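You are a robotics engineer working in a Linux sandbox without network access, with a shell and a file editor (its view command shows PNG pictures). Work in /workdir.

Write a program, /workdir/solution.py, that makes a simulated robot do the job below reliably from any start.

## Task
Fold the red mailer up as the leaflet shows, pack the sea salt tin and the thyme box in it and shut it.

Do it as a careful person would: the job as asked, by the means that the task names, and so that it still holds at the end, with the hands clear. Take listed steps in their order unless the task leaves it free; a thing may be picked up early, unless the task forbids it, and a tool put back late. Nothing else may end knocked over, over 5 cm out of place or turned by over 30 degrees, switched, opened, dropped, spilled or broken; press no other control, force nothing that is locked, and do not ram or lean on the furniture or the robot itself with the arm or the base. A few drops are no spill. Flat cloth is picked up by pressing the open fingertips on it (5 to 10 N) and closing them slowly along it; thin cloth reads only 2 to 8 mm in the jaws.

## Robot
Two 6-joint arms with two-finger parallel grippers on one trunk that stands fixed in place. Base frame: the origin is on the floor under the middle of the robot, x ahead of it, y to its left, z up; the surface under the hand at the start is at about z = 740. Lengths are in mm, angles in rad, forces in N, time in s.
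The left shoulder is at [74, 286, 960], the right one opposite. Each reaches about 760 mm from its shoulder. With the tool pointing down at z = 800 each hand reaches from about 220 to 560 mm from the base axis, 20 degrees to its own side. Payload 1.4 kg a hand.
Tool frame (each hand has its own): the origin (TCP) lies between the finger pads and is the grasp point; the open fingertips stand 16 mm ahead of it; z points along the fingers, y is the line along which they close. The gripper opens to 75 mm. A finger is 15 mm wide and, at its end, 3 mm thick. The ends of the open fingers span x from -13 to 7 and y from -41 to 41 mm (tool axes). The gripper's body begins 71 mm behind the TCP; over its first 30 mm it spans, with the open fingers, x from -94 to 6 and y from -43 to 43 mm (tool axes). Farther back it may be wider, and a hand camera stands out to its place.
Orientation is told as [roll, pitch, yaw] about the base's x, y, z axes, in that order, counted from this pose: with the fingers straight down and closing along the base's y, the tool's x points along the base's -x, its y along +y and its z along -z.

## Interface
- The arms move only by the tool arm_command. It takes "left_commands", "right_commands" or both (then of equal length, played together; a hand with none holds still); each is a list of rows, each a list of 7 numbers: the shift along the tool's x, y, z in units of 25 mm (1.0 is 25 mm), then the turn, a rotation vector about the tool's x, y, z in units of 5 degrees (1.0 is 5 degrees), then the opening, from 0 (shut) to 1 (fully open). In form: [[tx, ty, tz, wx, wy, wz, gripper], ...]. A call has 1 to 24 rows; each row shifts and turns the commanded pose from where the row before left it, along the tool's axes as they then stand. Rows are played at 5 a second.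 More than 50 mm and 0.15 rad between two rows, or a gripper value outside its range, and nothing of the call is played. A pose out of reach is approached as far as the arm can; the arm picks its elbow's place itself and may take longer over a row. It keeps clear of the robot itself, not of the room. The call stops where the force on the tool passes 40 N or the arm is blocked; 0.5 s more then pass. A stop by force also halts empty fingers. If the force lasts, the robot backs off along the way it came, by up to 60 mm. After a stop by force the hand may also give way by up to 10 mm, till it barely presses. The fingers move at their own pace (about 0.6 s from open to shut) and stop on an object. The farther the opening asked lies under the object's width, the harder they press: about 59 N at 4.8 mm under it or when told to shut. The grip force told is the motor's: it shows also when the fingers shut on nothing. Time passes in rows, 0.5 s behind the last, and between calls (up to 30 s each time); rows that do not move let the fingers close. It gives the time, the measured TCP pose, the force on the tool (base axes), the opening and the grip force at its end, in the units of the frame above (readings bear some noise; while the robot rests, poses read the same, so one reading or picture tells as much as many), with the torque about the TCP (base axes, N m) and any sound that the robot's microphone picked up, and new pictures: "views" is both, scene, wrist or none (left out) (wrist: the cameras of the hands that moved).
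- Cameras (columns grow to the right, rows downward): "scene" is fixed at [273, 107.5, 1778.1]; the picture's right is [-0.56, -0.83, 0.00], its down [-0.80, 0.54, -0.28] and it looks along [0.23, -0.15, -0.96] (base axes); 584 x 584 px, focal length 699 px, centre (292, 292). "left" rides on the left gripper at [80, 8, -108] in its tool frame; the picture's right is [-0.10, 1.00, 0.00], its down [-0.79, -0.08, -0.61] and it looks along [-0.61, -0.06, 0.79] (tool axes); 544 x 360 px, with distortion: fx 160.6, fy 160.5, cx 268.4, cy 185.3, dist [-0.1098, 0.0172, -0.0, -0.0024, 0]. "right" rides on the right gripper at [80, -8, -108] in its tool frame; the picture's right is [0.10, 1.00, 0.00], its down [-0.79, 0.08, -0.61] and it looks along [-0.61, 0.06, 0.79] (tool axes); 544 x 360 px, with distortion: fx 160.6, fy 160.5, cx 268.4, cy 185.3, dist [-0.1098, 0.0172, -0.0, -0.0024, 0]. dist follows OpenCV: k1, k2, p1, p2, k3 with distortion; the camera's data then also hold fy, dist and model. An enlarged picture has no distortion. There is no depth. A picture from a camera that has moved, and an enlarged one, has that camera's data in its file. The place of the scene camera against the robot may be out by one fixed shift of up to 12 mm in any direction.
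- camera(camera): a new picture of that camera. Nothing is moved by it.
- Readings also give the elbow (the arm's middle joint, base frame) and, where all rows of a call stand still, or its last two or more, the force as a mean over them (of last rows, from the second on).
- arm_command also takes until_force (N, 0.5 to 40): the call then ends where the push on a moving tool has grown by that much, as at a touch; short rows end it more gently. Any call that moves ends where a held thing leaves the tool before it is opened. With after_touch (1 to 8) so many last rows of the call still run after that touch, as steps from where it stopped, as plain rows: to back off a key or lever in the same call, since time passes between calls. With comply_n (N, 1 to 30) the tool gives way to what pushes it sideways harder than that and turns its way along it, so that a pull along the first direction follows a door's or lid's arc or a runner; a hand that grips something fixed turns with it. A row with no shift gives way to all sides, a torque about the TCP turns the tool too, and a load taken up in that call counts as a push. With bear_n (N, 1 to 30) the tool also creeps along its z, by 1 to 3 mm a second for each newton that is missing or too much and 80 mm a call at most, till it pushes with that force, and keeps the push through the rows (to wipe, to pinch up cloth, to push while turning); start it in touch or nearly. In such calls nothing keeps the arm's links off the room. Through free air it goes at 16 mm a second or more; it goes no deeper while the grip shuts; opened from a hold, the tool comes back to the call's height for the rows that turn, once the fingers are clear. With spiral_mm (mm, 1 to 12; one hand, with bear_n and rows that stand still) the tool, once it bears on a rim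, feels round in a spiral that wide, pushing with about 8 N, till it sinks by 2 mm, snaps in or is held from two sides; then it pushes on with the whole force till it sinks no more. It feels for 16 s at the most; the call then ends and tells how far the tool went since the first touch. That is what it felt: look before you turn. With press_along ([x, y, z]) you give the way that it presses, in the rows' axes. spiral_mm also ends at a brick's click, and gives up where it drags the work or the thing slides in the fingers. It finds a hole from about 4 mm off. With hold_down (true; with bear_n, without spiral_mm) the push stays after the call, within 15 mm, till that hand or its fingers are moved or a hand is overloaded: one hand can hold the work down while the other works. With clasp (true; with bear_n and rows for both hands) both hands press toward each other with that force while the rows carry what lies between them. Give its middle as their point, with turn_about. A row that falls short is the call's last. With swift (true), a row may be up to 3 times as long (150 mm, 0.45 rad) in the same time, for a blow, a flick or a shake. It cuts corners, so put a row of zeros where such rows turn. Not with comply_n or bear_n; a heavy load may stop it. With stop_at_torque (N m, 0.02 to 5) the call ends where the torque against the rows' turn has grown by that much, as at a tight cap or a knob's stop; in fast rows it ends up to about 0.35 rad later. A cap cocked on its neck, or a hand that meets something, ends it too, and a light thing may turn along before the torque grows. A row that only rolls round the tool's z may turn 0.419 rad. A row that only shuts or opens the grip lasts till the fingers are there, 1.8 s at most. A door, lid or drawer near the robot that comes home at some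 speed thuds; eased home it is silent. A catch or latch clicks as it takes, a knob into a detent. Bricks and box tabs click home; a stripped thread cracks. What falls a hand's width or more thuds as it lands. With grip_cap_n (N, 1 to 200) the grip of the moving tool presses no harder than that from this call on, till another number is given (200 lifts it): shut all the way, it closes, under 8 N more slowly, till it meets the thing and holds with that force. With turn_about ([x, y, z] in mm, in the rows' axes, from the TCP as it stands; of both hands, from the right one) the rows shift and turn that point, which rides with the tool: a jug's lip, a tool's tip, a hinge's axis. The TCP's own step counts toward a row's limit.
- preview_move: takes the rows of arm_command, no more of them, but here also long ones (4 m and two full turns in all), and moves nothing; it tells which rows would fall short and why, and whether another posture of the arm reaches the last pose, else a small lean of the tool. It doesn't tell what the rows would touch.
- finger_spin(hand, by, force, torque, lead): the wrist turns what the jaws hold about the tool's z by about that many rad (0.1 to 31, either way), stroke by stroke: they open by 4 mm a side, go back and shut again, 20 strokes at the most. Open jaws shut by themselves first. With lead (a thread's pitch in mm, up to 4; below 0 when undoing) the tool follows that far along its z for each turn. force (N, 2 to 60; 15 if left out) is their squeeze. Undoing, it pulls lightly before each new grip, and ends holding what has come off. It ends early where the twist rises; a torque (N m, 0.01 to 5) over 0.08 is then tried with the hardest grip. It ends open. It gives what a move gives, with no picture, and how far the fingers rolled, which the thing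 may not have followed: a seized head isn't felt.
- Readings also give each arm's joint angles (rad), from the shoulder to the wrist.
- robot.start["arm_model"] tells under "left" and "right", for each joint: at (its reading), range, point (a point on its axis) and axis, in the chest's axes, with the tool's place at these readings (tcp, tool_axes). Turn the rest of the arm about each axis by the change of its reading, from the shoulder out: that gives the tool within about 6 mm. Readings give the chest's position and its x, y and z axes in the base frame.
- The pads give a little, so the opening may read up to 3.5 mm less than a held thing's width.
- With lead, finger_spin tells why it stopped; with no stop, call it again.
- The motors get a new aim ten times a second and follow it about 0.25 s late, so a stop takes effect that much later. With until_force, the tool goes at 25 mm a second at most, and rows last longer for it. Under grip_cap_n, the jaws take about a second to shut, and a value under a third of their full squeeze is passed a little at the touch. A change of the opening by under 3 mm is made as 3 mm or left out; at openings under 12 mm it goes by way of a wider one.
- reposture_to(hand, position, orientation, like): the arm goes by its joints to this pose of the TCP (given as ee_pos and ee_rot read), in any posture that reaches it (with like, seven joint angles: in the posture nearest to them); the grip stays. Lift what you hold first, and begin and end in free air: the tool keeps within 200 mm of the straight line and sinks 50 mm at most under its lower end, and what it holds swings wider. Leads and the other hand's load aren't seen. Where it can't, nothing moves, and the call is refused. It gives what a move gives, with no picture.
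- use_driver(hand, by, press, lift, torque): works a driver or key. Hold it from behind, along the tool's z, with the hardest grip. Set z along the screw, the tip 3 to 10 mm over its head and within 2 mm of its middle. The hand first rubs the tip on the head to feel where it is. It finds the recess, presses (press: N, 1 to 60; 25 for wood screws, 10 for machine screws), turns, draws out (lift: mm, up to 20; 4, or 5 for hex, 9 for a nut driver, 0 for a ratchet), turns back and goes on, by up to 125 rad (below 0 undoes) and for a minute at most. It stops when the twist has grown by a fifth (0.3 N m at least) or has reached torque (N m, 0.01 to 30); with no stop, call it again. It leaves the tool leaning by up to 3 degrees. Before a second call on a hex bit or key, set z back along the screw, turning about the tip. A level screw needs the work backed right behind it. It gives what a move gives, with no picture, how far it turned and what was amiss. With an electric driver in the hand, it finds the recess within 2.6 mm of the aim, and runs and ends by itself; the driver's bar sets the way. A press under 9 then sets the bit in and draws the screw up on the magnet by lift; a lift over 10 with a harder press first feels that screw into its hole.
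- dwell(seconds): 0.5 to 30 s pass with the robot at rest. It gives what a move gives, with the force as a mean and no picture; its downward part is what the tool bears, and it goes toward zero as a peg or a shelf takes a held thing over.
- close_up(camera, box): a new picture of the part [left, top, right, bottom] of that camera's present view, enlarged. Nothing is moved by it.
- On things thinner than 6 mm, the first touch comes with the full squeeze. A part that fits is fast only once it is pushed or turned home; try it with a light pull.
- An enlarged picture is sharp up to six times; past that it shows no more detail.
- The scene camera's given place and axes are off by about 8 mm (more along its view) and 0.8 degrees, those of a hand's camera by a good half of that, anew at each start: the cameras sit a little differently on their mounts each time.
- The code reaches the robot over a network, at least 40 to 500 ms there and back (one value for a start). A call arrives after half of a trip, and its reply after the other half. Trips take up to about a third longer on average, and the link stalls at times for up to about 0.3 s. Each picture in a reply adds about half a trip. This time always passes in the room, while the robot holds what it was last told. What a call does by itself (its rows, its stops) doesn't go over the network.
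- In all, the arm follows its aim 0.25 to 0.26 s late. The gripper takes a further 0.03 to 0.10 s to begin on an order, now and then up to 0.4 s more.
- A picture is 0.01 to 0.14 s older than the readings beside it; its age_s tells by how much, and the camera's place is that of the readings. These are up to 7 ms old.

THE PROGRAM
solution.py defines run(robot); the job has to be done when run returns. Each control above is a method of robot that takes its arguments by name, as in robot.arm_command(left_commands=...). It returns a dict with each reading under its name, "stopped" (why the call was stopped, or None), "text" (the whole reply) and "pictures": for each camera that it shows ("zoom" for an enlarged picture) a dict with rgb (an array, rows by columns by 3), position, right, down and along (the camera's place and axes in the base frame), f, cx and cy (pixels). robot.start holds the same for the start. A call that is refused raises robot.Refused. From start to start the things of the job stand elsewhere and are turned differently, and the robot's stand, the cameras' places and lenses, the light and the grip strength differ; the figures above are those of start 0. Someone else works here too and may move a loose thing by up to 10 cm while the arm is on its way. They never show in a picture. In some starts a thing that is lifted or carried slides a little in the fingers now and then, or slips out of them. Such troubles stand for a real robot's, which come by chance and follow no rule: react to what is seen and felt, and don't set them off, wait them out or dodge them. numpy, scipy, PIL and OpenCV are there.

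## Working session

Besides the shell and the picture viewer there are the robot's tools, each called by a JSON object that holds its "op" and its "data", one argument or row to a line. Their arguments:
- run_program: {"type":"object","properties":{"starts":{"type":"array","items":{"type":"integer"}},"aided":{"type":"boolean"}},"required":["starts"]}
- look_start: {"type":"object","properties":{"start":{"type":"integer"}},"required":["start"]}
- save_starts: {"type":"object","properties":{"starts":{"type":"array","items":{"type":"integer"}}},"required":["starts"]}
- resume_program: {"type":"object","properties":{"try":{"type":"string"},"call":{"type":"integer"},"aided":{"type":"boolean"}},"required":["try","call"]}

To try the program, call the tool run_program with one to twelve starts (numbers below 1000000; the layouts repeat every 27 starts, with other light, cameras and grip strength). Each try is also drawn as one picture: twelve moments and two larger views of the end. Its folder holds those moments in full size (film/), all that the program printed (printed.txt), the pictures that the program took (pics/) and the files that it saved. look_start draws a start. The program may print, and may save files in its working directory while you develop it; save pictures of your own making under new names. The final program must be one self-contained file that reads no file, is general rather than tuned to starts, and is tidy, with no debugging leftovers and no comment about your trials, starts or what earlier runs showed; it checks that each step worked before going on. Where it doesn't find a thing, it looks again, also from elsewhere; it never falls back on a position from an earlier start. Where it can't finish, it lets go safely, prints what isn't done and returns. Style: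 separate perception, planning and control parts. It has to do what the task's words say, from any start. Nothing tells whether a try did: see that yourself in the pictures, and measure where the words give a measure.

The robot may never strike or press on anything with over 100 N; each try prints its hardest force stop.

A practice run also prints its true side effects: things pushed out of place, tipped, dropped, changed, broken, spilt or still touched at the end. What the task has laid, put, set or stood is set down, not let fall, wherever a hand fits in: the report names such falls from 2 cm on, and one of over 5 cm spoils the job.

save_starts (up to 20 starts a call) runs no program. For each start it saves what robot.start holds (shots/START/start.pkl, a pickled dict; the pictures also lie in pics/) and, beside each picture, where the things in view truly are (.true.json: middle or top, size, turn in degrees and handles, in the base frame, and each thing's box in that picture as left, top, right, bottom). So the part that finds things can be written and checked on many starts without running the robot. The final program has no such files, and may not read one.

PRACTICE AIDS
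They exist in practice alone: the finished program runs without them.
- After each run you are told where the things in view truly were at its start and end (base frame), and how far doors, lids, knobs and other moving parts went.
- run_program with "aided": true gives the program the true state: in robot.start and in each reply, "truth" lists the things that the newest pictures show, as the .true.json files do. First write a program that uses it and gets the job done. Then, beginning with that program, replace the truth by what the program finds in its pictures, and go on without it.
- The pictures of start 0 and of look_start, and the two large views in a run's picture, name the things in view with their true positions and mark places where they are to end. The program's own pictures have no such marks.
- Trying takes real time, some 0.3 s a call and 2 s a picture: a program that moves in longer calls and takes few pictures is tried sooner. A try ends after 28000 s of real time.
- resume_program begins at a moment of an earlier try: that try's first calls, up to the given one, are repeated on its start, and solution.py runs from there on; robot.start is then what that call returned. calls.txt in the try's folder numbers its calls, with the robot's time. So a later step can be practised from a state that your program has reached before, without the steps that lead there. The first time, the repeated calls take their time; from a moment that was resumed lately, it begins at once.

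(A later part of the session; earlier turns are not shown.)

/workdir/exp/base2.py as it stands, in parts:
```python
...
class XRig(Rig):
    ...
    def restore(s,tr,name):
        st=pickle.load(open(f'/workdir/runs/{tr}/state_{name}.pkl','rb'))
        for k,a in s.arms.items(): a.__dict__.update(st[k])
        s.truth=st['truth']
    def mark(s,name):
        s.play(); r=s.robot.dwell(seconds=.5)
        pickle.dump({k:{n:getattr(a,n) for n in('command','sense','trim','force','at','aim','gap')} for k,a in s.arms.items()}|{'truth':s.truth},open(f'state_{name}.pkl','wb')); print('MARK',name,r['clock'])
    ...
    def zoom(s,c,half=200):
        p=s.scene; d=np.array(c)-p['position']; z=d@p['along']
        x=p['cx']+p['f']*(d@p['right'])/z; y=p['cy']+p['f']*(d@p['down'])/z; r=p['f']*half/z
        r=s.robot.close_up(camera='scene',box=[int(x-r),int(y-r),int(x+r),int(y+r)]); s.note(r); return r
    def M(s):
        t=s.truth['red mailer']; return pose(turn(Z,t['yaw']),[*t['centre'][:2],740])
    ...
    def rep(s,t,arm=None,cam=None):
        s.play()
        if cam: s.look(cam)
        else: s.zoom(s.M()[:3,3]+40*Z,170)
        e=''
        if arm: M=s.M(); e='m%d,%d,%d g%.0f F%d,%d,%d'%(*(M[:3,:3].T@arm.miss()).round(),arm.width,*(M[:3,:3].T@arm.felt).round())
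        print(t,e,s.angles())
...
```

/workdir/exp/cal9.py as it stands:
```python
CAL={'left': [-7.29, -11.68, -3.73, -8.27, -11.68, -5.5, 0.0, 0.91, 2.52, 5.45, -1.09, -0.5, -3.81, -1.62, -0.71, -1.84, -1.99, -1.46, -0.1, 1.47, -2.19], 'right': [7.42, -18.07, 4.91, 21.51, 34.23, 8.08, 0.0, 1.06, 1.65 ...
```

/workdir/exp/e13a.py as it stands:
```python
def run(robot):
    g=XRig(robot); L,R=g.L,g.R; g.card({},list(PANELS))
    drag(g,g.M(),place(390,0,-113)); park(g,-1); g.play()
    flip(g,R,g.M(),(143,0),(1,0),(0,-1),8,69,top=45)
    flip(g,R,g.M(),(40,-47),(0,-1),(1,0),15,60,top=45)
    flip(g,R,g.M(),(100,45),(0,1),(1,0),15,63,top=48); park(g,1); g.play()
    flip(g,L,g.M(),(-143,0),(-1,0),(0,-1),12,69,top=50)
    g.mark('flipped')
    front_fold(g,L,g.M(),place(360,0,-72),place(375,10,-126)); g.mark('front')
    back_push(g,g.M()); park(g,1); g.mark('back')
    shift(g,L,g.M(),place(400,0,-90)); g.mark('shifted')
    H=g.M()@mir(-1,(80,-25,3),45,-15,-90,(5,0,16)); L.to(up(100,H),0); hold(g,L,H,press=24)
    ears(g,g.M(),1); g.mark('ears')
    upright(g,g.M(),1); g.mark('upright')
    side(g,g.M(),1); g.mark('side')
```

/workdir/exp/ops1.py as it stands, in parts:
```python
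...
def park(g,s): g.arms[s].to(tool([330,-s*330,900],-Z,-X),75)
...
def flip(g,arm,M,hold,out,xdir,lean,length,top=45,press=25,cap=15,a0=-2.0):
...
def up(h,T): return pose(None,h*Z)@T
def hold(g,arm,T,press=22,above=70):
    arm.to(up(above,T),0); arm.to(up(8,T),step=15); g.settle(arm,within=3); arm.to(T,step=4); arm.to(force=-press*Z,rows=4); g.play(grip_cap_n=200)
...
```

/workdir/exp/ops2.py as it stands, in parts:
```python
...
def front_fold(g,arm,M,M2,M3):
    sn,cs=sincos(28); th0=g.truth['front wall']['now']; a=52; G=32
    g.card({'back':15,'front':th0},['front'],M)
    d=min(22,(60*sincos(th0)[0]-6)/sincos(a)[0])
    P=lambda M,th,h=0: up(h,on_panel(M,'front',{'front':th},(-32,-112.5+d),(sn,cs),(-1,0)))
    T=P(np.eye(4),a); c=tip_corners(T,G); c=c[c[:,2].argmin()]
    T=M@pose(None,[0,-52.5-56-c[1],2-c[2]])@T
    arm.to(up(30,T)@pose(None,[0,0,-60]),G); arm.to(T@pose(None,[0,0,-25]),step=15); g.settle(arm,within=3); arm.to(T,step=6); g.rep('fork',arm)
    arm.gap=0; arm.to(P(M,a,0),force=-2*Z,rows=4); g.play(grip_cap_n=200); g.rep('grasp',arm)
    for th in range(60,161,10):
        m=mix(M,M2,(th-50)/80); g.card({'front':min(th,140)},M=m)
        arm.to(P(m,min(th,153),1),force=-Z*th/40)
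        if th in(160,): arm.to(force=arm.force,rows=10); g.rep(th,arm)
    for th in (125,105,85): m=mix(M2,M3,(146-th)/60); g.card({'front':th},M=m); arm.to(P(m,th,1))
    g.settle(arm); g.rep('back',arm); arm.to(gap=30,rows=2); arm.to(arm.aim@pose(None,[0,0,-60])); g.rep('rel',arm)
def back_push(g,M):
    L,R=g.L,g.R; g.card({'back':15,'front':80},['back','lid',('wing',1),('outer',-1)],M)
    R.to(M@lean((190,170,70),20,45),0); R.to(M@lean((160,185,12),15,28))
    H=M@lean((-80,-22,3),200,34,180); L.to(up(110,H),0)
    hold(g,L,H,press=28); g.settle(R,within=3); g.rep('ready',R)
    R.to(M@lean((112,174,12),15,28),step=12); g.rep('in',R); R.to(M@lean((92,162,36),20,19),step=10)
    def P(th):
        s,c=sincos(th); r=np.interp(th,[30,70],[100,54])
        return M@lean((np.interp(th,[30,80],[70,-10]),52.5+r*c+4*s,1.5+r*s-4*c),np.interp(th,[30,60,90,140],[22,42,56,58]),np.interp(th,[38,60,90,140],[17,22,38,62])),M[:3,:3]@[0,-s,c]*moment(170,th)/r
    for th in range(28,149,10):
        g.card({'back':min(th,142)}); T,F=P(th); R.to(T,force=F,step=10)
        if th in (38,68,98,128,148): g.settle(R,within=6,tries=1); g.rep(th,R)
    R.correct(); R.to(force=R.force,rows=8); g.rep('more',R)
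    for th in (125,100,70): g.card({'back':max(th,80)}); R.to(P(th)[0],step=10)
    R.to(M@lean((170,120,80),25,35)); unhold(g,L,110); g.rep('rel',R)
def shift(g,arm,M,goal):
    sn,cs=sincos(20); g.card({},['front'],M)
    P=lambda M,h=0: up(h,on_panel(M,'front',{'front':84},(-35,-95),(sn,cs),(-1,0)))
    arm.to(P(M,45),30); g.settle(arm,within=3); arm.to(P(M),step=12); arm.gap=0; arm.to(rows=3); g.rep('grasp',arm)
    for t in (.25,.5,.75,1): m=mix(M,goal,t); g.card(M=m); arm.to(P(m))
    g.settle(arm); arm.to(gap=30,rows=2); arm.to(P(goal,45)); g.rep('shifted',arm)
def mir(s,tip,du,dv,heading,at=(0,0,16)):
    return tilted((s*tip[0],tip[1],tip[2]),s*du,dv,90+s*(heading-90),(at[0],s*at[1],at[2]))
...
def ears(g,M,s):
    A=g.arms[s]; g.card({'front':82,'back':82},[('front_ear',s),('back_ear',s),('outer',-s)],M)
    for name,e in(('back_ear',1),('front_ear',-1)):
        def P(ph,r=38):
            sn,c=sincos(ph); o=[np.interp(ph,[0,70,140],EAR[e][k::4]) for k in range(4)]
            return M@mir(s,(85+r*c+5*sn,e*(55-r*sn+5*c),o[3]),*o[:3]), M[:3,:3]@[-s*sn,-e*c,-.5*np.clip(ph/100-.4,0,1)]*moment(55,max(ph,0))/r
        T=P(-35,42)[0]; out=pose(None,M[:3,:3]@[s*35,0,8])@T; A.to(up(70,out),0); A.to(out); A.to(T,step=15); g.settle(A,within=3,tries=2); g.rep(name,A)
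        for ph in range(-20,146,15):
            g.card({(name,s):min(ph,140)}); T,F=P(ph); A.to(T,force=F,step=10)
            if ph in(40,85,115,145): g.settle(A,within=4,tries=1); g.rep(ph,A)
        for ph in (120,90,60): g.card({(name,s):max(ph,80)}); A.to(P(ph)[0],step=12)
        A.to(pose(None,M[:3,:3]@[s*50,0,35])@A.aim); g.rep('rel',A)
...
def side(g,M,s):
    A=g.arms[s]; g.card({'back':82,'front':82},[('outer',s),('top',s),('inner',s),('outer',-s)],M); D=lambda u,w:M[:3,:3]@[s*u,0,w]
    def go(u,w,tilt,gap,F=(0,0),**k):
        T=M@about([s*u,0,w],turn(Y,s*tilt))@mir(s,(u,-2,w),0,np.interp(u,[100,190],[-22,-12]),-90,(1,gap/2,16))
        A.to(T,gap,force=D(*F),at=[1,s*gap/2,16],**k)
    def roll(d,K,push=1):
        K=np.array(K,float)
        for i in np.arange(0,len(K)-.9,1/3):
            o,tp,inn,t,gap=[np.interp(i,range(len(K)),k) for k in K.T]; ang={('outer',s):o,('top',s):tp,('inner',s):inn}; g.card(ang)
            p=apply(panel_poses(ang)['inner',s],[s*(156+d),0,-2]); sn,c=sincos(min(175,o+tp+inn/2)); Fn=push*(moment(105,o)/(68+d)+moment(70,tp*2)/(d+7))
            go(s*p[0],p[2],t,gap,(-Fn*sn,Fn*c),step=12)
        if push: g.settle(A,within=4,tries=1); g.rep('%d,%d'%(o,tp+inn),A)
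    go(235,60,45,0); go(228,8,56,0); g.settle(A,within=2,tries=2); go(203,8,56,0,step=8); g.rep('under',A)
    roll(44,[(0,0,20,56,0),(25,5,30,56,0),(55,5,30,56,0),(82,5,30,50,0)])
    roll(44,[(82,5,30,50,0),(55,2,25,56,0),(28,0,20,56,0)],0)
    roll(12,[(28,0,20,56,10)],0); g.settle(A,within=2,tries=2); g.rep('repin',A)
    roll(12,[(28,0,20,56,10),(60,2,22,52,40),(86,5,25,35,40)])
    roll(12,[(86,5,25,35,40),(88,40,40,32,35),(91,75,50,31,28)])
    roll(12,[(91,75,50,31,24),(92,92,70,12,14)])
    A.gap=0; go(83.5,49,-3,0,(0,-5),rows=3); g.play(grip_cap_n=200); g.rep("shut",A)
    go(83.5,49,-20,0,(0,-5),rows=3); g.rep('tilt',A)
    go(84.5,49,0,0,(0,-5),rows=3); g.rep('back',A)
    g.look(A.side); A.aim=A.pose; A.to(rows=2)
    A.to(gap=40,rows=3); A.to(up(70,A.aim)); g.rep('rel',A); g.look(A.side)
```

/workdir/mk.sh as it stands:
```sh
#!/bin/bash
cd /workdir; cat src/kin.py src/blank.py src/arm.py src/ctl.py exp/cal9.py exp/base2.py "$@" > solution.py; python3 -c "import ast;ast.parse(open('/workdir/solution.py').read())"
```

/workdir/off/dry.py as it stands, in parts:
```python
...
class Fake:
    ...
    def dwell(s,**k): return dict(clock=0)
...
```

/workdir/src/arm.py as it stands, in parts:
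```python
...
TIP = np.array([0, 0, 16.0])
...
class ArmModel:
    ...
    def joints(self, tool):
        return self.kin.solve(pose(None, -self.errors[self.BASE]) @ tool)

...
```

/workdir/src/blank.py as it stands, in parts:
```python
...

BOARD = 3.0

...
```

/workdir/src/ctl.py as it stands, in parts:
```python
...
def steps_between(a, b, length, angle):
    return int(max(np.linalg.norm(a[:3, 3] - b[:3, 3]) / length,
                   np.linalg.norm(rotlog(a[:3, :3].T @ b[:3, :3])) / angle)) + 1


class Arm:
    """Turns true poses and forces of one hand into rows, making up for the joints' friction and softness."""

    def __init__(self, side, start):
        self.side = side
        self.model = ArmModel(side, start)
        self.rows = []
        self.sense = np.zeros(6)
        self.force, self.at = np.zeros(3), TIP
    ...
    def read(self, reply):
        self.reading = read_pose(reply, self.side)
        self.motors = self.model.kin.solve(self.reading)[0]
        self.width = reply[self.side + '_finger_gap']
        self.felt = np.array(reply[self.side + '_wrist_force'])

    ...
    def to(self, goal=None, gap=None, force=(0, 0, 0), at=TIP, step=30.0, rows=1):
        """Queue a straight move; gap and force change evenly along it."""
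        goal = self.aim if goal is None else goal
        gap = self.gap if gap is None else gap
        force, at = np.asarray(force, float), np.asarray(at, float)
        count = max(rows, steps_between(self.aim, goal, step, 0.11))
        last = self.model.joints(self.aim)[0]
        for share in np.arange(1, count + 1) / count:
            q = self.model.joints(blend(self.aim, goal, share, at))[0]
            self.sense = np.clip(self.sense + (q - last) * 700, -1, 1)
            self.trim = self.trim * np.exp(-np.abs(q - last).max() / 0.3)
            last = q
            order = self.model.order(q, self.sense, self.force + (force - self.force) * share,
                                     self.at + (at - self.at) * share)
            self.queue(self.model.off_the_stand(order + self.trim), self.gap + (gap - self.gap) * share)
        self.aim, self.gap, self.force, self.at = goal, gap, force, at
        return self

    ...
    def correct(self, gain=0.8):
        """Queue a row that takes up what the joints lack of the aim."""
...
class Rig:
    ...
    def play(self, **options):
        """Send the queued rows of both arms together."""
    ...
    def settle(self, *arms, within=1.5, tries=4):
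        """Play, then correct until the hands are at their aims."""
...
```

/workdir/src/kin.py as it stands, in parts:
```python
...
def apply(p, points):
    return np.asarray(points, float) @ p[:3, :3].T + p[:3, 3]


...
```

{"op": "resume_program", "data": {
  "try": "040_start9",
  "call": 152,
  "aided": true
}}

```text
start 9: the program ran to its end; ended at 273 s after 31 calls; force stops 0; side effects: kit box is still touched; picture: runs/041_start9/film.png
truly, at the start (base frame, mm): red mailer middle [419.0, -27.0, 741.0], turned -90.0 degrees; sea salt tin middle [388.0, 271.0, 749.0], turned 149.0 degrees; red mailer inside top [423.0, -27.0, 743.0], turned -90.0 degrees; thyme box middle [570.0, -241.0, 749.0], turned -82.0 degrees; grooved side middle [339.0, -555.0, 764.0], turned 90.0 degrees; red mailer left front ear middle [337.0, 81.0, 741.0], turned to -0.0 degrees (shut 90.0, open 0.0); grooved side middle [410.0, -555.0, 764.0], turned -90.0 degrees; red mailer left inner wall middle [419.0, 159.0, 741.0], turned to 0.0 degrees (shut 90.0, open 0.0); red mailer left wall top middle [419.0, 126.0, 741.0], turned to 0.0 degrees (shut 90.0, open 0.0); red mailer left outer wall middle [419.0, 92.0, 741.0], turned to -0.0 degrees (shut 90.0, open 0.0); red mailer front wall middle [336.0, -27.0, 741.0], turned to 0.0 degrees (shut 90.0, open 0.0); red mailer left back ear middle [501.0, 81.0, 741.0], turned to 0.0 degrees (shut 90.0, open 0.0); carved tile middle [499.0, -540.0, 748.0], turned -96.0 degrees; carved tile middle [499.0, -620.0, 748.0], turned -86.0 degrees; red mailer back wall middle [502.0, -27.0, 741.0], turned to -0.0 degrees (shut 90.0, open 0.0); red mailer right inner wall middle [419.0, -213.0, 741.0],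 turned to 0.0 degrees (shut 90.0, open 0.0)
truly, at the end (base frame, mm): red mailer middle [400.0, -1.0, 742.0], turned -90.0 degrees; sea salt tin middle [388.0, 271.0, 749.0], turned 149.0 degrees; red mailer inside top [404.0, -1.0, 743.0], turned -90.0 degrees; thyme box middle [570.0, -241.0, 749.0], turned -82.0 degrees; red mailer left outer wall middle [401.0, 118.0, 742.0], turned to 0.8 degrees (shut 90.0, open 0.0); red mailer left front ear middle [339.0, 107.0, 769.0], turned to -8.5 degrees (shut 90.0, open 0.0); red mailer left wall top middle [401.0, 152.0, 742.0], turned to 0.1 degrees (shut 90.0, open 0.0); red mailer right inner wall middle [400.0, -101.0, 810.0], turned to 67.3 degrees (shut 90.0, open 0.0); red mailer right lid wing middle [476.0, -101.0, 851.0], turned to -1.3 degrees (shut 90.0, open 0.0); red mailer left back ear middle [465.0, 106.0, 769.0], turned to -12.6 degrees (shut 90.0, open 0.0); red mailer left inner wall middle [402.0, 183.0, 755.0], turned to 23.2 degrees (shut 90.0, open 0.0); red mailer front wall middle [342.0, 0.0, 771.0], turned to 78.3 degrees (shut 90.0, open 0.0); red mailer right wall top middle [399.0, -127.0, 793.0], turned to 33.8 degrees (shut 90.0, open 0.0); red mailer right front ear middle [364.0, -90.0, 775.0], turned to 79.5 degrees (shut 90.0, open 0.0); red mailer right back ear middle [437.0, -91.0, 775.0], turned to 77.0 degrees (shut 90.0, open 0.0); red mailer lid middle [476.0, -1.0, 851.0], turned to 1.2 degrees (shut 90.0, open 0.0)
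truly, parts that move: red mailer left front ear turns from 90 (shut) to 0 (open) degrees: -0 at the start, -8.5 to -0 on the way, -8.5 at the end; red mailer left inner wall turns from 90 (shut) to 0 (open) degrees: 0 at the start, 0 to 23.2 on the way, 23.2 at the end; red mailer left wall top turns from 90 (shut) to 0 (open) degrees: 0 at the start, 0 to 0.1 on the way, 0.1 at the end; red mailer left outer wall turns from 90 (shut) to 0 (open) degrees: -0 at the start, -0 to 0.9 on the way, 0.8 at the end; red mailer front wall turns from 90 (shut) to 0 (open) degrees: 0 at the start, 0 to 87.7 on the way, 78.3 at the end; red mailer left back ear turns from 90 (shut) to 0 (open) degrees: 0 at the start, -12.6 to 0 on the way, -12.6 at the end; red mailer back wall turns from 90 (shut) to 0 (open) degrees: -0 at the start, -0 to 92.7 on the way, 79 at the end; red mailer right inner wall turns from 90 (shut) to 0 (open) degrees: 0 at the start, 0 to 123.5 on the way, 67.3 at the end
under m2,3,3 g0 F5,5,-5 lfe=-8 liw=23 fw=83 lbe=-13 bw=84 riw=21 rbe=77 rfe=80 @401,-1,742,-90,t0
82,35 m-2,-3,0 g0 F1,-2,-5 fw=80 riw=38 row=76 rwt=10 rbe=86 rfe=86
repin m0,1,-1 g10 F-1,-1,3 bw=79 riw=22 row=36 rwt=1 rbe=77 rfe=80
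86,30 m-2,-1,3 g40 F0,-8,3 fw=78 riw=24 row=86 rwt=3 rbe=88 rfe=88
91,125 m1,1,3 g28 F5,-7,9 riw=41 row=94 rwt=66 rbe=106 rfe=109
92,162 m0,1,6 g14 F7,-7,12 riw=84 row=92 rwt=61 rbe=99 rfe=99
shut m-2,1,8 g10 F8,-5,11 riw=109 rwt=58 rbe=94 rfe=94
tilt m-2,1,10 g10 F8,-4,11 riw=113 rbe=92 rfe=92
back m-1,1,11 g8 F-5,1,9 riw=123 row=90 rwt=42 rbe=90 rfe=90
rel m-3,5,3 g40 F0,-1,-4 riw=67 rwt=34 rbe=77 rfe=80
MARK side 273.1
```

```bash
cd /workdir; cat > exp/e14.py <<'E'
def run(robot):
    g=XRig(robot); L,R=g.L,g.R; g.restore('036_start9','shifted')
    H=g.M()@mir(-1,(80,-25,3),45,-15,-90,(5,0,16)); L.to(up(100,H),0); hold(g,L,H,press=24)
    side(g,g.M(),1); g.mark('side')
E
./mk.sh exp/ops1.py exp/ops2.py exp/e14.py
```

```text
(no output)
```

{"op": "resume_program", "data": {
  "try": "036_start9",
  "call": 106,
  "aided": true
}}

```text
start 9: the program crashed; ended at 179 s after 5 calls; force stops 1, the hardest at 90 N; side effects: kit box is still touched; picture: runs/042_start9/film.png
truly, at the start (base frame, mm): red mailer middle [419.0, -27.0, 741.0], turned -90.0 degrees; sea salt tin middle [388.0, 271.0, 749.0], turned 149.0 degrees; red mailer inside top [423.0, -27.0, 743.0], turned -90.0 degrees; thyme box middle [570.0, -241.0, 749.0], turned -82.0 degrees; grooved side middle [339.0, -555.0, 764.0], turned 90.0 degrees; red mailer left front ear middle [337.0, 81.0, 741.0], turned to -0.0 degrees (shut 90.0, open 0.0); grooved side middle [410.0, -555.0, 764.0], turned -90.0 degrees; red mailer left inner wall middle [419.0, 159.0, 741.0], turned to 0.0 degrees (shut 90.0, open 0.0); red mailer left wall top middle [419.0, 126.0, 741.0], turned to 0.0 degrees (shut 90.0, open 0.0); red mailer left outer wall middle [419.0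, 92.0, 741.0], turned to -0.0 degrees (shut 90.0, open 0.0); red mailer front wall middle [336.0, -27.0, 741.0], turned to 0.0 degrees (shut 90.0, open 0.0); red mailer left back ear middle [501.0, 81.0, 741.0], turned to 0.0 degrees (shut 90.0, open 0.0); carved tile middle [499.0, -540.0, 748.0], turned -96.0 degrees; carved tile middle [499.0, -620.0, 748.0], turned -86.0 degrees; red mailer back wall middle [502.0, -27.0, 741.0], turned to -0.0 degrees (shut 90.0, open 0.0); red mailer right inner wall middle [419.0, -213.0, 741.0], turned to 0.0 degrees (shut 90.0, open 0.0)
truly, at the end (base frame, mm): red mailer middle [401.0, -3.0, 741.0], turned -90.0 degrees; sea salt tin middle [388.0, 271.0, 749.0], turned 149.0 degrees; red mailer inside top [405.0, -3.0, 743.0], turned -90.0 degrees; thyme box middle [570.0, -241.0, 749.0], turned -82.0 degrees; red mailer left front ear middle [342.0, 106.0, 770.0], turned to -8.5 degrees (shut 90.0, open 0.0); red mailer left outer wall middle [402.0, 116.0, 742.0], turned to 0.6 degrees (shut 90.0, open 0.0); red mailer right inner wall middle [399.0, -187.0, 752.0], turned to 20.0 degrees (shut 90.0, open 0.0); red mailer left wall top middle [402.0, 150.0, 742.0], turned to 0.1 degrees (shut 90.0, open 0.0); red mailer left back ear middle [463.0, 104.0, 770.0], turned to -12.7 degrees (shut 90.0, open 0.0); red mailer left inner wall middle [402.0, 181.0, 754.0], turned to 23.2 degrees (shut 90.0, open 0.0); red mailer right wall top middle [399.0, -155.0, 742.0], turned to 0.1 degrees (shut 90.0, open 0.0); red mailer front wall middle [344.0, -2.0, 771.0], turned to 82.3 degrees (shut 90.0, open 0.0); red mailer back wall middle [457.0, -3.0, 772.0], turned to 81.8 degrees (shut 90.0, open 0.0); red mailer right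 outer wall middle [400.0, -122.0, 742.0], turned to 0.0 degrees (shut 90.0, open 0.0); red mailer left lid wing middle [469.0, 96.0, 853.0], turned to -0.1 degrees (shut 90.0, open 0.0); red mailer right front ear middle [340.0, -110.0, 770.0], turned to -8.5 degrees (shut 90.0, open 0.0)
truly, parts that move: red mailer left front ear turns from 90 (shut) to 0 (open) degrees: -0 at the start, -23.2 to -0 on the way, -8.5 at the end; red mailer left inner wall turns from 90 (shut) to 0 (open) degrees: 0 at the start, 0 to 52.2 on the way, 23.2 at the end; red mailer left wall top turns from 90 (shut) to 0 (open) degrees: 0 at the start, -0.1 to 3.8 on the way, 0.1 at the end; red mailer left outer wall turns from 90 (shut) to 0 (open) degrees: -0 at the start, -0.1 to 4.7 on the way, 0.6 at the end; red mailer front wall turns from 90 (shut) to 0 (open) degrees: 0 at the start, 0 to 147.1 on the way, 82.3 at the end; red mailer left back ear turns from 90 (shut) to 0 (open) degrees: 0 at the start, -30.5 to 1.4 on the way, -12.7 at the end; red mailer back wall turns from 90 (shut) to 0 (open) degrees: -0 at the start, -0 to 147.8 on the way, 81.8 at the end; red mailer right inner wall turns from 90 (shut) to 0 (open) degrees: 0 at the start, 0 to 46.9 on the way, 20 at the end
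  >> ['stopped in row 10 (right hand): the force on the tool passed its limit at 90 N (the readings are from after the stop); the commanded pose is now the measured one']
tip [ 393. -233.  758.] cam [ 270. -303.  816.] F [ 4.2 -3.9 -3.3] M [0.07, -0.11, 0.02] q [-0.27  0.78  2.    0.38  0.58 -0.14]
Traceback (most recent call last):
  File "solution.py", line 606, in run
    side(g,g.M(),1); g.mark('side')
    ~~~~^^^^^^^^^^^
  File "solution.py", line 591, in side
    go(235,60,45,0); go(228,8,56,0); g.settle(A,within=2,tries=2); go(203,8,56,0,step=8); g.rep('under',A)
                                     ~~~~~~~~^^^^^^^^^^^^^^^^^^^^
  File "solution.py", line 376, in settle
    self.play()
    ~~~~~~~~~^^
  File "solution.py", line 367, in play
    raise Blocked(reply['stopped'] or 'a pose was out of reach')
<run_path>.Blocked: stopped in row 10 (right hand): the force on the tool passed its limit at 90 N (the readings are from after the stop); the commanded pose is now the measured one
```

```bash
cd /workdir
python3 - <<'E'
s=open('src/ctl.py').read()
s=s.replace("""        count = max(rows, steps_between(self.aim, goal, step, 0.11))
        last = self.model.joints(self.aim)[0]
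        for share in np.arange(1, count + 1) / count:
""","""        last = self.model.joints(self.aim)[0]
        for share in pace(self.aim, goal, max(rows, steps_between(self.aim, goal, step, 0.11))):
""").replace('''class Arm:''','''def pace(a, b, count):
    """The shares of a move at which its rows end: even, but shorter as the hand comes down to the counter."""
    top, bottom = apply(a, TIP)[2] - COUNTER, apply(b, TIP)[2] - COUNTER
    shares = [0.0]
    while shares[-1] < 1 - 1e-6:
        height = top + (bottom - top) * shares[-1]
        shares.append(shares[-1] + min(1 / count, max(4, height / 4) / max(top - bottom, 1)))
    return np.array(shares[1:]) / shares[-1]


class Arm:''')
open('src/ctl.py','w').write(s)
s=open('src/blank.py').read().replace("BOARD = 3.0","COUNTER = 740.0\nBOARD = 3.0"); open('src/blank.py','w').write(s)
E
./mk.sh exp/ops1.py exp/ops2.py exp/e14.py
```

```text
(no output)
```

{"op": "resume_program", "data": {
  "try": "036_start9",
  "call": 106,
  "aided": true
}}

```text
start 9: the program ran to its end; ended at 217 s after 37 calls; force stops 0; side effects: kit box is still touched; picture: runs/043_start9/film.png
truly, at the start (base frame, mm): red mailer middle [419.0, -27.0, 741.0], turned -90.0 degrees; sea salt tin middle [388.0, 271.0, 749.0], turned 149.0 degrees; red mailer inside top [423.0, -27.0, 743.0], turned -90.0 degrees; thyme box middle [570.0, -241.0, 749.0], turned -82.0 degrees; grooved side middle [339.0, -555.0, 764.0], turned 90.0 degrees; red mailer left front ear middle [337.0, 81.0, 741.0], turned to -0.0 degrees (shut 90.0, open 0.0); grooved side middle [410.0, -555.0, 764.0], turned -90.0 degrees; red mailer left inner wall middle [419.0, 159.0, 741.0], turned to 0.0 degrees (shut 90.0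, open 0.0); red mailer left wall top middle [419.0, 126.0, 741.0], turned to 0.0 degrees (shut 90.0, open 0.0); red mailer left outer wall middle [419.0, 92.0, 741.0], turned to -0.0 degrees (shut 90.0, open 0.0); red mailer front wall middle [336.0, -27.0, 741.0], turned to 0.0 degrees (shut 90.0, open 0.0); red mailer left back ear middle [501.0, 81.0, 741.0], turned to 0.0 degrees (shut 90.0, open 0.0); carved tile middle [499.0, -540.0, 748.0], turned -96.0 degrees; carved tile middle [499.0, -620.0, 748.0], turned -86.0 degrees; red mailer back wall middle [502.0, -27.0, 741.0], turned to -0.0 degrees (shut 90.0, open 0.0); red mailer right inner wall middle [419.0, -213.0, 741.0], turned to 0.0 degrees (shut 90.0, open 0.0)
truly, at the end (base frame, mm): red mailer middle [401.0, -3.0, 742.0], turned -90.0 degrees; sea salt tin middle [388.0, 271.0, 749.0], turned 149.0 degrees; red mailer inside top [405.0, -3.0, 743.0], turned -90.0 degrees; thyme box middle [570.0, -241.0, 749.0], turned -82.0 degrees; red mailer left front ear middle [341.0, 105.0, 770.0], turned to -8.5 degrees (shut 90.0, open 0.0); red mailer left outer wall middle [402.0, 116.0, 742.0], turned to 0.8 degrees (shut 90.0, open 0.0); red mailer left wall top middle [402.0, 150.0, 742.0], turned to 0.1 degrees (shut 90.0, open 0.0); red mailer right lid wing middle [466.0, -103.0, 853.0], turned to -1.6 degrees (shut 90.0, open 0.0); red mailer left back ear middle [463.0, 104.0, 770.0], turned to -12.7 degrees (shut 90.0, open 0.0); red mailer left inner wall middle [402.0, 181.0, 755.0], turned to 23.2 degrees (shut 90.0, open 0.0); red mailer front wall middle [344.0, -2.0, 771.0], turned to 81.3 degrees (shut 90.0, open 0.0); red mailer right front ear middle [340.0, -110.0, 770.0], turned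 to -8.3 degrees (shut 90.0, open 0.0); red mailer right back ear middle [461.0, -111.0, 770.0], turned to -12.9 degrees (shut 90.0, open 0.0); red mailer right outer wall middle [400.0, -122.0, 742.0], turned to 0.1 degrees (shut 90.0, open 0.0); red mailer back wall middle [457.0, -3.0, 772.0], turned to 82.9 degrees (shut 90.0, open 0.0); red mailer lid middle [466.0, -3.0, 853.0], turned to 0.9 degrees (shut 90.0, open 0.0)
truly, parts that move: red mailer left front ear turns from 90 (shut) to 0 (open) degrees: -0 at the start, -8.5 to -0 on the way, -8.5 at the end; red mailer left inner wall turns from 90 (shut) to 0 (open) degrees: 0 at the start, 0 to 23.2 on the way, 23.2 at the end; red mailer left wall top turns from 90 (shut) to 0 (open) degrees: 0 at the start, 0 to 0.1 on the way, 0.1 at the end; red mailer left outer wall turns from 90 (shut) to 0 (open) degrees: -0 at the start, -0 to 0.8 on the way, 0.8 at the end; red mailer front wall turns from 90 (shut) to 0 (open) degrees: 0 at the start, 0 to 82.3 on the way, 81.3 at the end; red mailer left back ear turns from 90 (shut) to 0 (open) degrees: 0 at the start, -12.7 to 0 on the way, -12.7 at the end; red mailer back wall turns from 90 (shut) to 0 (open) degrees: -0 at the start, -0 to 82.9 on the way, 82.9 at the end; red mailer right inner wall turns from 90 (shut) to 0 (open) degrees: 0 at the start, 0 to 26.5 on the way, 26.5 at the end
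under m-1,-1,-1 g0 F5,6,-6 lfe=-8 liw=23 fw=82 lbe=-13 bw=82 riw=20 rbe=-13 rfe=-8 rlw=-2 @401,-3,742,-90,t0
82,35 m-2,1,3 g0 F0,-7,3 
repin m-1,3,1 g10 F1,0,3 riw=26
86,30 m0,-1,0 g40 F-1,-2,-6 
91,125 m10,-7,-14 g28 F2,-1,-5 
92,162 m7,-8,-10 g16 F2,-1,-3 
shut m1,-8,-10 g0 F6,-7,1 
tilt m-7,-7,-13 g0 F7,-6,1 
back m13,-14,-15 g0 F-5,6,-2 
rel m-5,4,0 g40 F-1,0,-4 
MARK side 217.2
```

```bash
cd /workdir
cat > exp/e14.py <<'E'
def run(robot):
    g=XRig(robot); L,R=g.L,g.R; park(g,-1); g.play()
    flip(g,R,g.M(),(152,0),(1,0),(0,-1),8,61,top=45); park(g,1); g.play()
    H=g.M()@mir(-1,(80,-25,3),45,-15,-90,(5,0,16)); L.to(up(100,H),0); hold(g,L,H,press=24); g.mark('held')
    side(g,g.M(),1); g.mark('side')
E
./mk.sh exp/ops1.py exp/ops2.py exp/e14.py
```

```text
(no output)
```

{"op": "run_program", "data": {
  "starts": [9],
  "aided": true
}}

```text
start 9: the program ran to its end; ended at 69 s after 47 calls; force stops 0; side effects: kit box is still touched; kit box right inner is still touched; picture: runs/044_start9/film.png
truly, at the start (base frame, mm): red mailer middle [419.0, -27.0, 741.0], turned -90.0 degrees; sea salt tin middle [388.0, 271.0, 749.0], turned 149.0 degrees; red mailer inside top [423.0, -27.0, 743.0], turned -90.0 degrees; thyme box middle [570.0, -241.0, 749.0], turned -82.0 degrees; grooved side middle [339.0, -555.0, 764.0], turned 90.0 degrees; red mailer left front ear middle [337.0, 81.0, 741.0], turned to -0.0 degrees (shut 90.0, open 0.0); grooved side middle [410.0, -555.0, 764.0], turned -90.0 degrees; red mailer left inner wall middle [419.0, 159.0, 741.0], turned to 0.0 degrees (shut 90.0, open 0.0); red mailer left wall top middle [419.0, 126.0, 741.0], turned to 0.0 degrees (shut 90.0, open 0.0); red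 mailer left outer wall middle [419.0, 92.0, 741.0], turned to -0.0 degrees (shut 90.0, open 0.0); red mailer front wall middle [336.0, -27.0, 741.0], turned to 0.0 degrees (shut 90.0, open 0.0); red mailer left back ear middle [501.0, 81.0, 741.0], turned to 0.0 degrees (shut 90.0, open 0.0); carved tile middle [499.0, -540.0, 748.0], turned -96.0 degrees; carved tile middle [499.0, -620.0, 748.0], turned -86.0 degrees; red mailer back wall middle [502.0, -27.0, 741.0], turned to -0.0 degrees (shut 90.0, open 0.0); red mailer right inner wall middle [419.0, -213.0, 741.0], turned to 0.0 degrees (shut 90.0, open 0.0)
truly, at the end (base frame, mm): red mailer middle [419.0, -30.0, 742.0], turned -90.0 degrees; sea salt tin middle [388.0, 271.0, 749.0], turned 149.0 degrees; red mailer inside top [423.0, -30.0, 743.0], turned -90.0 degrees; thyme box middle [570.0, -241.0, 749.0], turned -82.0 degrees; red mailer right inner wall middle [419.0, -110.0, 837.0], turned to 22.1 degrees (shut 90.0, open 0.0); red mailer left outer wall middle [419.0, 89.0, 742.0], turned to 0.4 degrees (shut 90.0, open 0.0); red mailer left front ear middle [337.0, 78.0, 742.0], turned to 1.3 degrees (shut 90.0, open 0.0); red mailer right wall top middle [419.0, -121.0, 806.0], turned to 1.3 degrees (shut 90.0, open 0.0); red mailer left wall top middle [419.0, 123.0, 742.0], turned to 0.0 degrees (shut 90.0, open 0.0); red mailer right outer wall middle [419.0, -120.0, 772.0], turned to 88.1 degrees (shut 90.0, open 0.0); red mailer left inner wall middle [419.0, 156.0, 742.0], turned to 0.0 degrees (shut 90.0, open 0.0); red mailer front wall middle [336.0, -30.0, 742.0], turned to 0.0 degrees (shut 90.0, open 0.0); red mailer left back ear middle [500.0, 78.0, 742.0], turned to 1.3 degrees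 (shut 90.0, open 0.0); red mailer right front ear middle [337.0, -138.0, 742.0], turned to 0.2 degrees (shut 90.0, open 0.0); red mailer back wall middle [502.0, -30.0, 742.0], turned to -0.0 degrees (shut 90.0, open 0.0); red mailer right back ear middle [500.0, -138.0, 742.0], turned to 0.2 degrees (shut 90.0, open 0.0)
truly, parts that move: red mailer left front ear turns from 90 (shut) to 0 (open) degrees: -0 at the start, -0 to 1.3 on the way, 1.3 at the end; red mailer left inner wall turns from 90 (shut) to 0 (open) degrees: 0 at the start, 0 to 0 on the way, 0 at the end; red mailer left wall top turns from 90 (shut) to 0 (open) degrees: 0 at the start, 0 to 0 on the way, 0 at the end; red mailer left outer wall turns from 90 (shut) to 0 (open) degrees: -0 at the start, -0 to 0.5 on the way, 0.4 at the end; red mailer front wall turns from 90 (shut) to 0 (open) degrees: 0 at the start, 0 to 0 on the way, 0 at the end; red mailer left back ear turns from 90 (shut) to 0 (open) degrees: 0 at the start, 0 to 1.3 on the way, 1.3 at the end; red mailer back wall turns from 90 (shut) to 0 (open) degrees: -0 at the start, -0 to -0 on the way, -0 at the end; red mailer right inner wall turns from 90 (shut) to 0 (open) degrees: 0 at the start, 0 to 47.8 on the way, 22.1 at the end
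flip m1,1,-3 g54 F5,-2,23 riw=48 @419,-31,742,-90,t0
rel m2,2,2 g73 F-5,10,-1 riw=21
MARK held 31.3
under m-2,-3,-2 g0 F6,5,-5 
82,35 m-2,-2,1 g0 F2,1,-4 riw=36 rwt=8 row=78
repin m0,1,-1 g10 F2,1,2 riw=22 rwt=1 row=37
86,30 m-3,0,3 g41 F0,-7,3 riw=24 rwt=3 row=87
91,125 m0,-4,-2 g29 F-1,-6,5 row=113
92,162 m12,-10,-10 g14 F3,-1,-3 riw=22 rwt=1 row=99
shut m2,-10,-8 g0 F5,-6,1 riw=24
tilt m-4,-10,-11 g0 F7,-6,2 rwt=3 row=112
back m11,-17,-14 g0 F-5,6,-3 riw=26 row=95
rel m1,4,3 g40 F0,-1,-3 riw=22 rwt=1 row=89
MARK side 68.6
```

```bash
cd /workdir
python3 - <<'E'
s=open('exp/ops2.py').read()
a=s.index("def back_push"); b=s.index("def shift")
f=s[a:b]
i=f.index("    for th in (125,100,70)")
f=f[:i]+'''    def sweep(ths):
        for th in ths: T,F=P(th); R.to(T,force=F if th>95 else (0,0,0),step=10)
    def peek(t): g.play(); g.zoom(apply(g.M(),[40,52,30]),20); print(t,'back wall' in g.fresh,g.truth['back wall']['now'],R.felt)
    def rest(t): peek('at'); sweep((125,100,80,65)); peek(t)
    def over(): sweep((80,100,120,135,148)); g.settle(R,within=6,tries=1)
    rest('first')
    over(); robot=g.robot; robot.dwell(seconds=25); rest('held25')
    over(); rest('again')
    for k in range(4): over(); sweep((125,100,85))
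    over(); rest('cycles')
    over(); T,F=P(148); R.to(T,force=F*4,rows=5); rest('hard')
    over(); T,F=P(148); R.to(T,force=F*7,rows=5); rest('harder')
'''
open('exp/e14.py','w').write(f+'''def run(robot):
    g=XRig(robot); L,R=g.L,g.R; g.restore('036_start9','front'); back_push(g,g.M())
''')
E
./mk.sh exp/ops1.py exp/ops2.py exp/e14.py
```

```text
(no output)
```

{"op": "resume_program", "data": {
  "try": "036_start9",
  "call": 68,
  "aided": true
}}

```text
start 9: the program ran to its end; ended at 235 s after 62 calls; force stops 0; side effects: kit box is still touched; kit box left dust is still touched; kit box left inner is still touched; picture: runs/045_start9/film.png
truly, at the start (base frame, mm): red mailer middle [419.0, -27.0, 741.0], turned -90.0 degrees; sea salt tin middle [388.0, 271.0, 749.0], turned 149.0 degrees; red mailer inside top [423.0, -27.0, 743.0], turned -90.0 degrees; thyme box middle [570.0, -241.0, 749.0], turned -82.0 degrees; grooved side middle [339.0, -555.0, 764.0], turned 90.0 degrees; red mailer left front ear middle [337.0, 81.0, 741.0], turned to -0.0 degrees (shut 90.0, open 0.0); grooved side middle [410.0, -555.0, 764.0], turned -90.0 degrees; red mailer left inner wall middle [419.0, 159.0, 741.0], turned to 0.0 degrees (shut 90.0, open 0.0); red mailer left wall top middle [419.0, 126.0, 741.0], turned to 0.0 degrees (shut 90.0, open 0.0); red mailer left outer wall middle [419.0, 92.0, 741.0], turned to -0.0 degrees (shut 90.0, open 0.0); red mailer front wall middle [336.0, -27.0, 741.0], turned to 0.0 degrees (shut 90.0, open 0.0); red mailer left back ear middle [501.0, 81.0, 741.0], turned to 0.0 degrees (shut 90.0, open 0.0); carved tile middle [499.0, -540.0, 748.0], turned -96.0 degrees; carved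 tile middle [499.0, -620.0, 748.0], turned -86.0 degrees; red mailer back wall middle [502.0, -27.0, 741.0], turned to -0.0 degrees (shut 90.0, open 0.0); red mailer right inner wall middle [419.0, -213.0, 741.0], turned to 0.0 degrees (shut 90.0, open 0.0)
truly, at the end (base frame, mm): red mailer middle [372.0, 10.0, 741.0], turned -126.0 degrees; sea salt tin middle [388.0, 271.0, 749.0], turned 149.0 degrees; red mailer inside top [375.0, 7.0, 743.0], turned -126.0 degrees; thyme box middle [570.0, -241.0, 749.0], turned -82.0 degrees; red mailer left outer wall middle [442.0, 106.0, 742.0], turned to 0.1 degrees (shut 90.0, open 0.0); red mailer left front ear middle [382.0, 136.0, 767.0], turned to -8.5 degrees (shut 90.0, open 0.0); red mailer left lid wing middle [394.0, 115.0, 799.0], turned to -17.3 degrees (shut 90.0, open 0.0); red mailer left back ear middle [460.0, 69.0, 771.0], turned to -50.4 degrees (shut 90.0, open 0.0); red mailer left wall top middle [462.0, 133.0, 742.0], turned to -1.4 degrees (shut 90.0, open 0.0); red mailer back wall middle [393.0, -6.0, 756.0], turned to 151.2 degrees (shut 90.0, open 0.0); red mailer left inner wall middle [481.0, 159.0, 749.0], turned to 16.7 degrees (shut 90.0, open 0.0); red mailer right back ear middle [342.0, -92.0, 771.0], turned to -50.4 degrees (shut 90.0, open 0.0); red mailer front wall middle [320.0, 47.0, 769.0], turned to 67.5 degrees (shut 90.0, open 0.0); red mailer lid middle [334.0, 37.0, 793.0], turned to 3.4 degrees (shut 90.0, open 0.0); red mailer right outer wall middle [302.0, -86.0, 742.0], turned to 0.0 degrees (shut 90.0, open 0.0); red mailer tuck flap middle [278.0, 79.0, 826.0], turned to 0.0 degrees (shut 90.0, open 0.0)
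truly, parts that move: red mailer left front ear turns from 90 (shut) to 0 (open) degrees: -0 at the start, -23.2 to -0 on the way, -8.5 at the end; red mailer left inner wall turns from 90 (shut) to 0 (open) degrees: 0 at the start, 0 to 52.2 on the way, 16.7 at the end; red mailer left wall top turns from 90 (shut) to 0 (open) degrees: 0 at the start, -1.4 to 3.8 on the way, -1.4 at the end; red mailer left outer wall turns from 90 (shut) to 0 (open) degrees: -0 at the start, -0.1 to 1 on the way, 0.1 at the end; red mailer front wall turns from 90 (shut) to 0 (open) degrees: 0 at the start, 0 to 147.1 on the way, 67.5 at the end; red mailer left back ear turns from 90 (shut) to 0 (open) degrees: 0 at the start, -50.5 to 0 on the way, -50.4 at the end; red mailer back wall turns from 90 (shut) to 0 (open) degrees: -0 at the start, -0 to 151.5 on the way, 151.2 at the end; red mailer right inner wall turns from 90 (shut) to 0 (open) degrees: 0 at the start, 0 to 46.9 on the way, 20.1 at the end
ready m0,0,-2 g0 F1,7,-6 lfe=-8 liw=20 fw=80 bw=16 riw=20 rfe=-8 @372,9,741,-127,t0
in m1,-1,0 g0 F1,2,3 
38 m0,-1,4 g0 F-1,1,-6 bw=41 rlw=9 l=6
68 m-1,0,2 g0 F7,0,4 bw=70 rlw=1 l=1
98 m-1,-5,3 g0 F-8,11,-1 bw=103
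128 m0,-4,0 g0 F-10,4,-2 bw=130
148 m-1,1,6 g0 F2,4,7 lbe=-12 bw=141 rbe=-12 l=-2 llw=-9
more m-1,1,4 g0 F3,3,9 lbe=-14 rbe=-14
at True 141.4 [ 0.3 -4.5  9.2]
first True 79.6 [ 9.2 -2.2 -5.1]
at True 143.0 [6.  0.1 9.7]
held25 True 84.0 [ 7.6 -0.6 -5.7]
at True 143.2 [9.3 0.8 8.7]
again True 84.0 [ 9.6 -0.6 -5. ]
at True 142.2 [ 5.2 -1.1  8.6]
cycles True 84.1 [ 8.6 -1.2 -4.8]
at True 146.3 [ 7.  -1.7 11.1]
hard True 85.2 [ 8.8 -1.3 -5.3]
at True 151.5 [ 8.  -5.3 17.7]
harder True 151.2 [ 9.4 -1.3 -4.7]
```

```bash
cd /workdir
python3 - <<'E'
s=open('exp/ops2.py').read()
s=s.replace("arm.to(force=arm.force,rows=10); g.rep(th,arm)","g.rep(th,arm); g.robot.dwell(seconds=12)")
s=s.replace("R.correct(); R.to(force=R.force,rows=8); g.rep('more',R)","g.robot.dwell(seconds=12); g.rep('more',R)")
s=s.replace("        for ph in (120,90,60): g.card","        g.robot.dwell(seconds=12)\n        for ph in (120,90,60): g.card")
s=s.replace("if ph in(40,85,115,145): g.settle(A,within=4,tries=1); g.rep(ph,A)","if ph in(40,85,115,145): g.settle(A,within=4,tries=1)\n        g.rep(ph,A)")
s=s.replace("(91,75,50,31,28)])\n    roll(12,[(91,75,50,31,24),(92,92,70,12,14)])","(90,90,45,28,28)]); g.robot.dwell(seconds=8)\n    roll(12,[(90,90,45,28,22),(91,95,68,12,14)])")
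open('exp/ops2.py','w').write(s)
s=open('exp/e13a.py').read()
s=s.replace("(143,0),(1,0),(0,-1),8,69","(152,0),(1,0),(0,-1),8,61").replace("(-143,0),(-1,0),(0,-1),12,69,top=50","(-152,0),(-1,0),(0,-1),12,61,top=45")
open('exp/e13a.py','w').write(s)
E
./mk.sh exp/ops1.py exp/ops2.py exp/e13a.py
```

```text
(no output)
```

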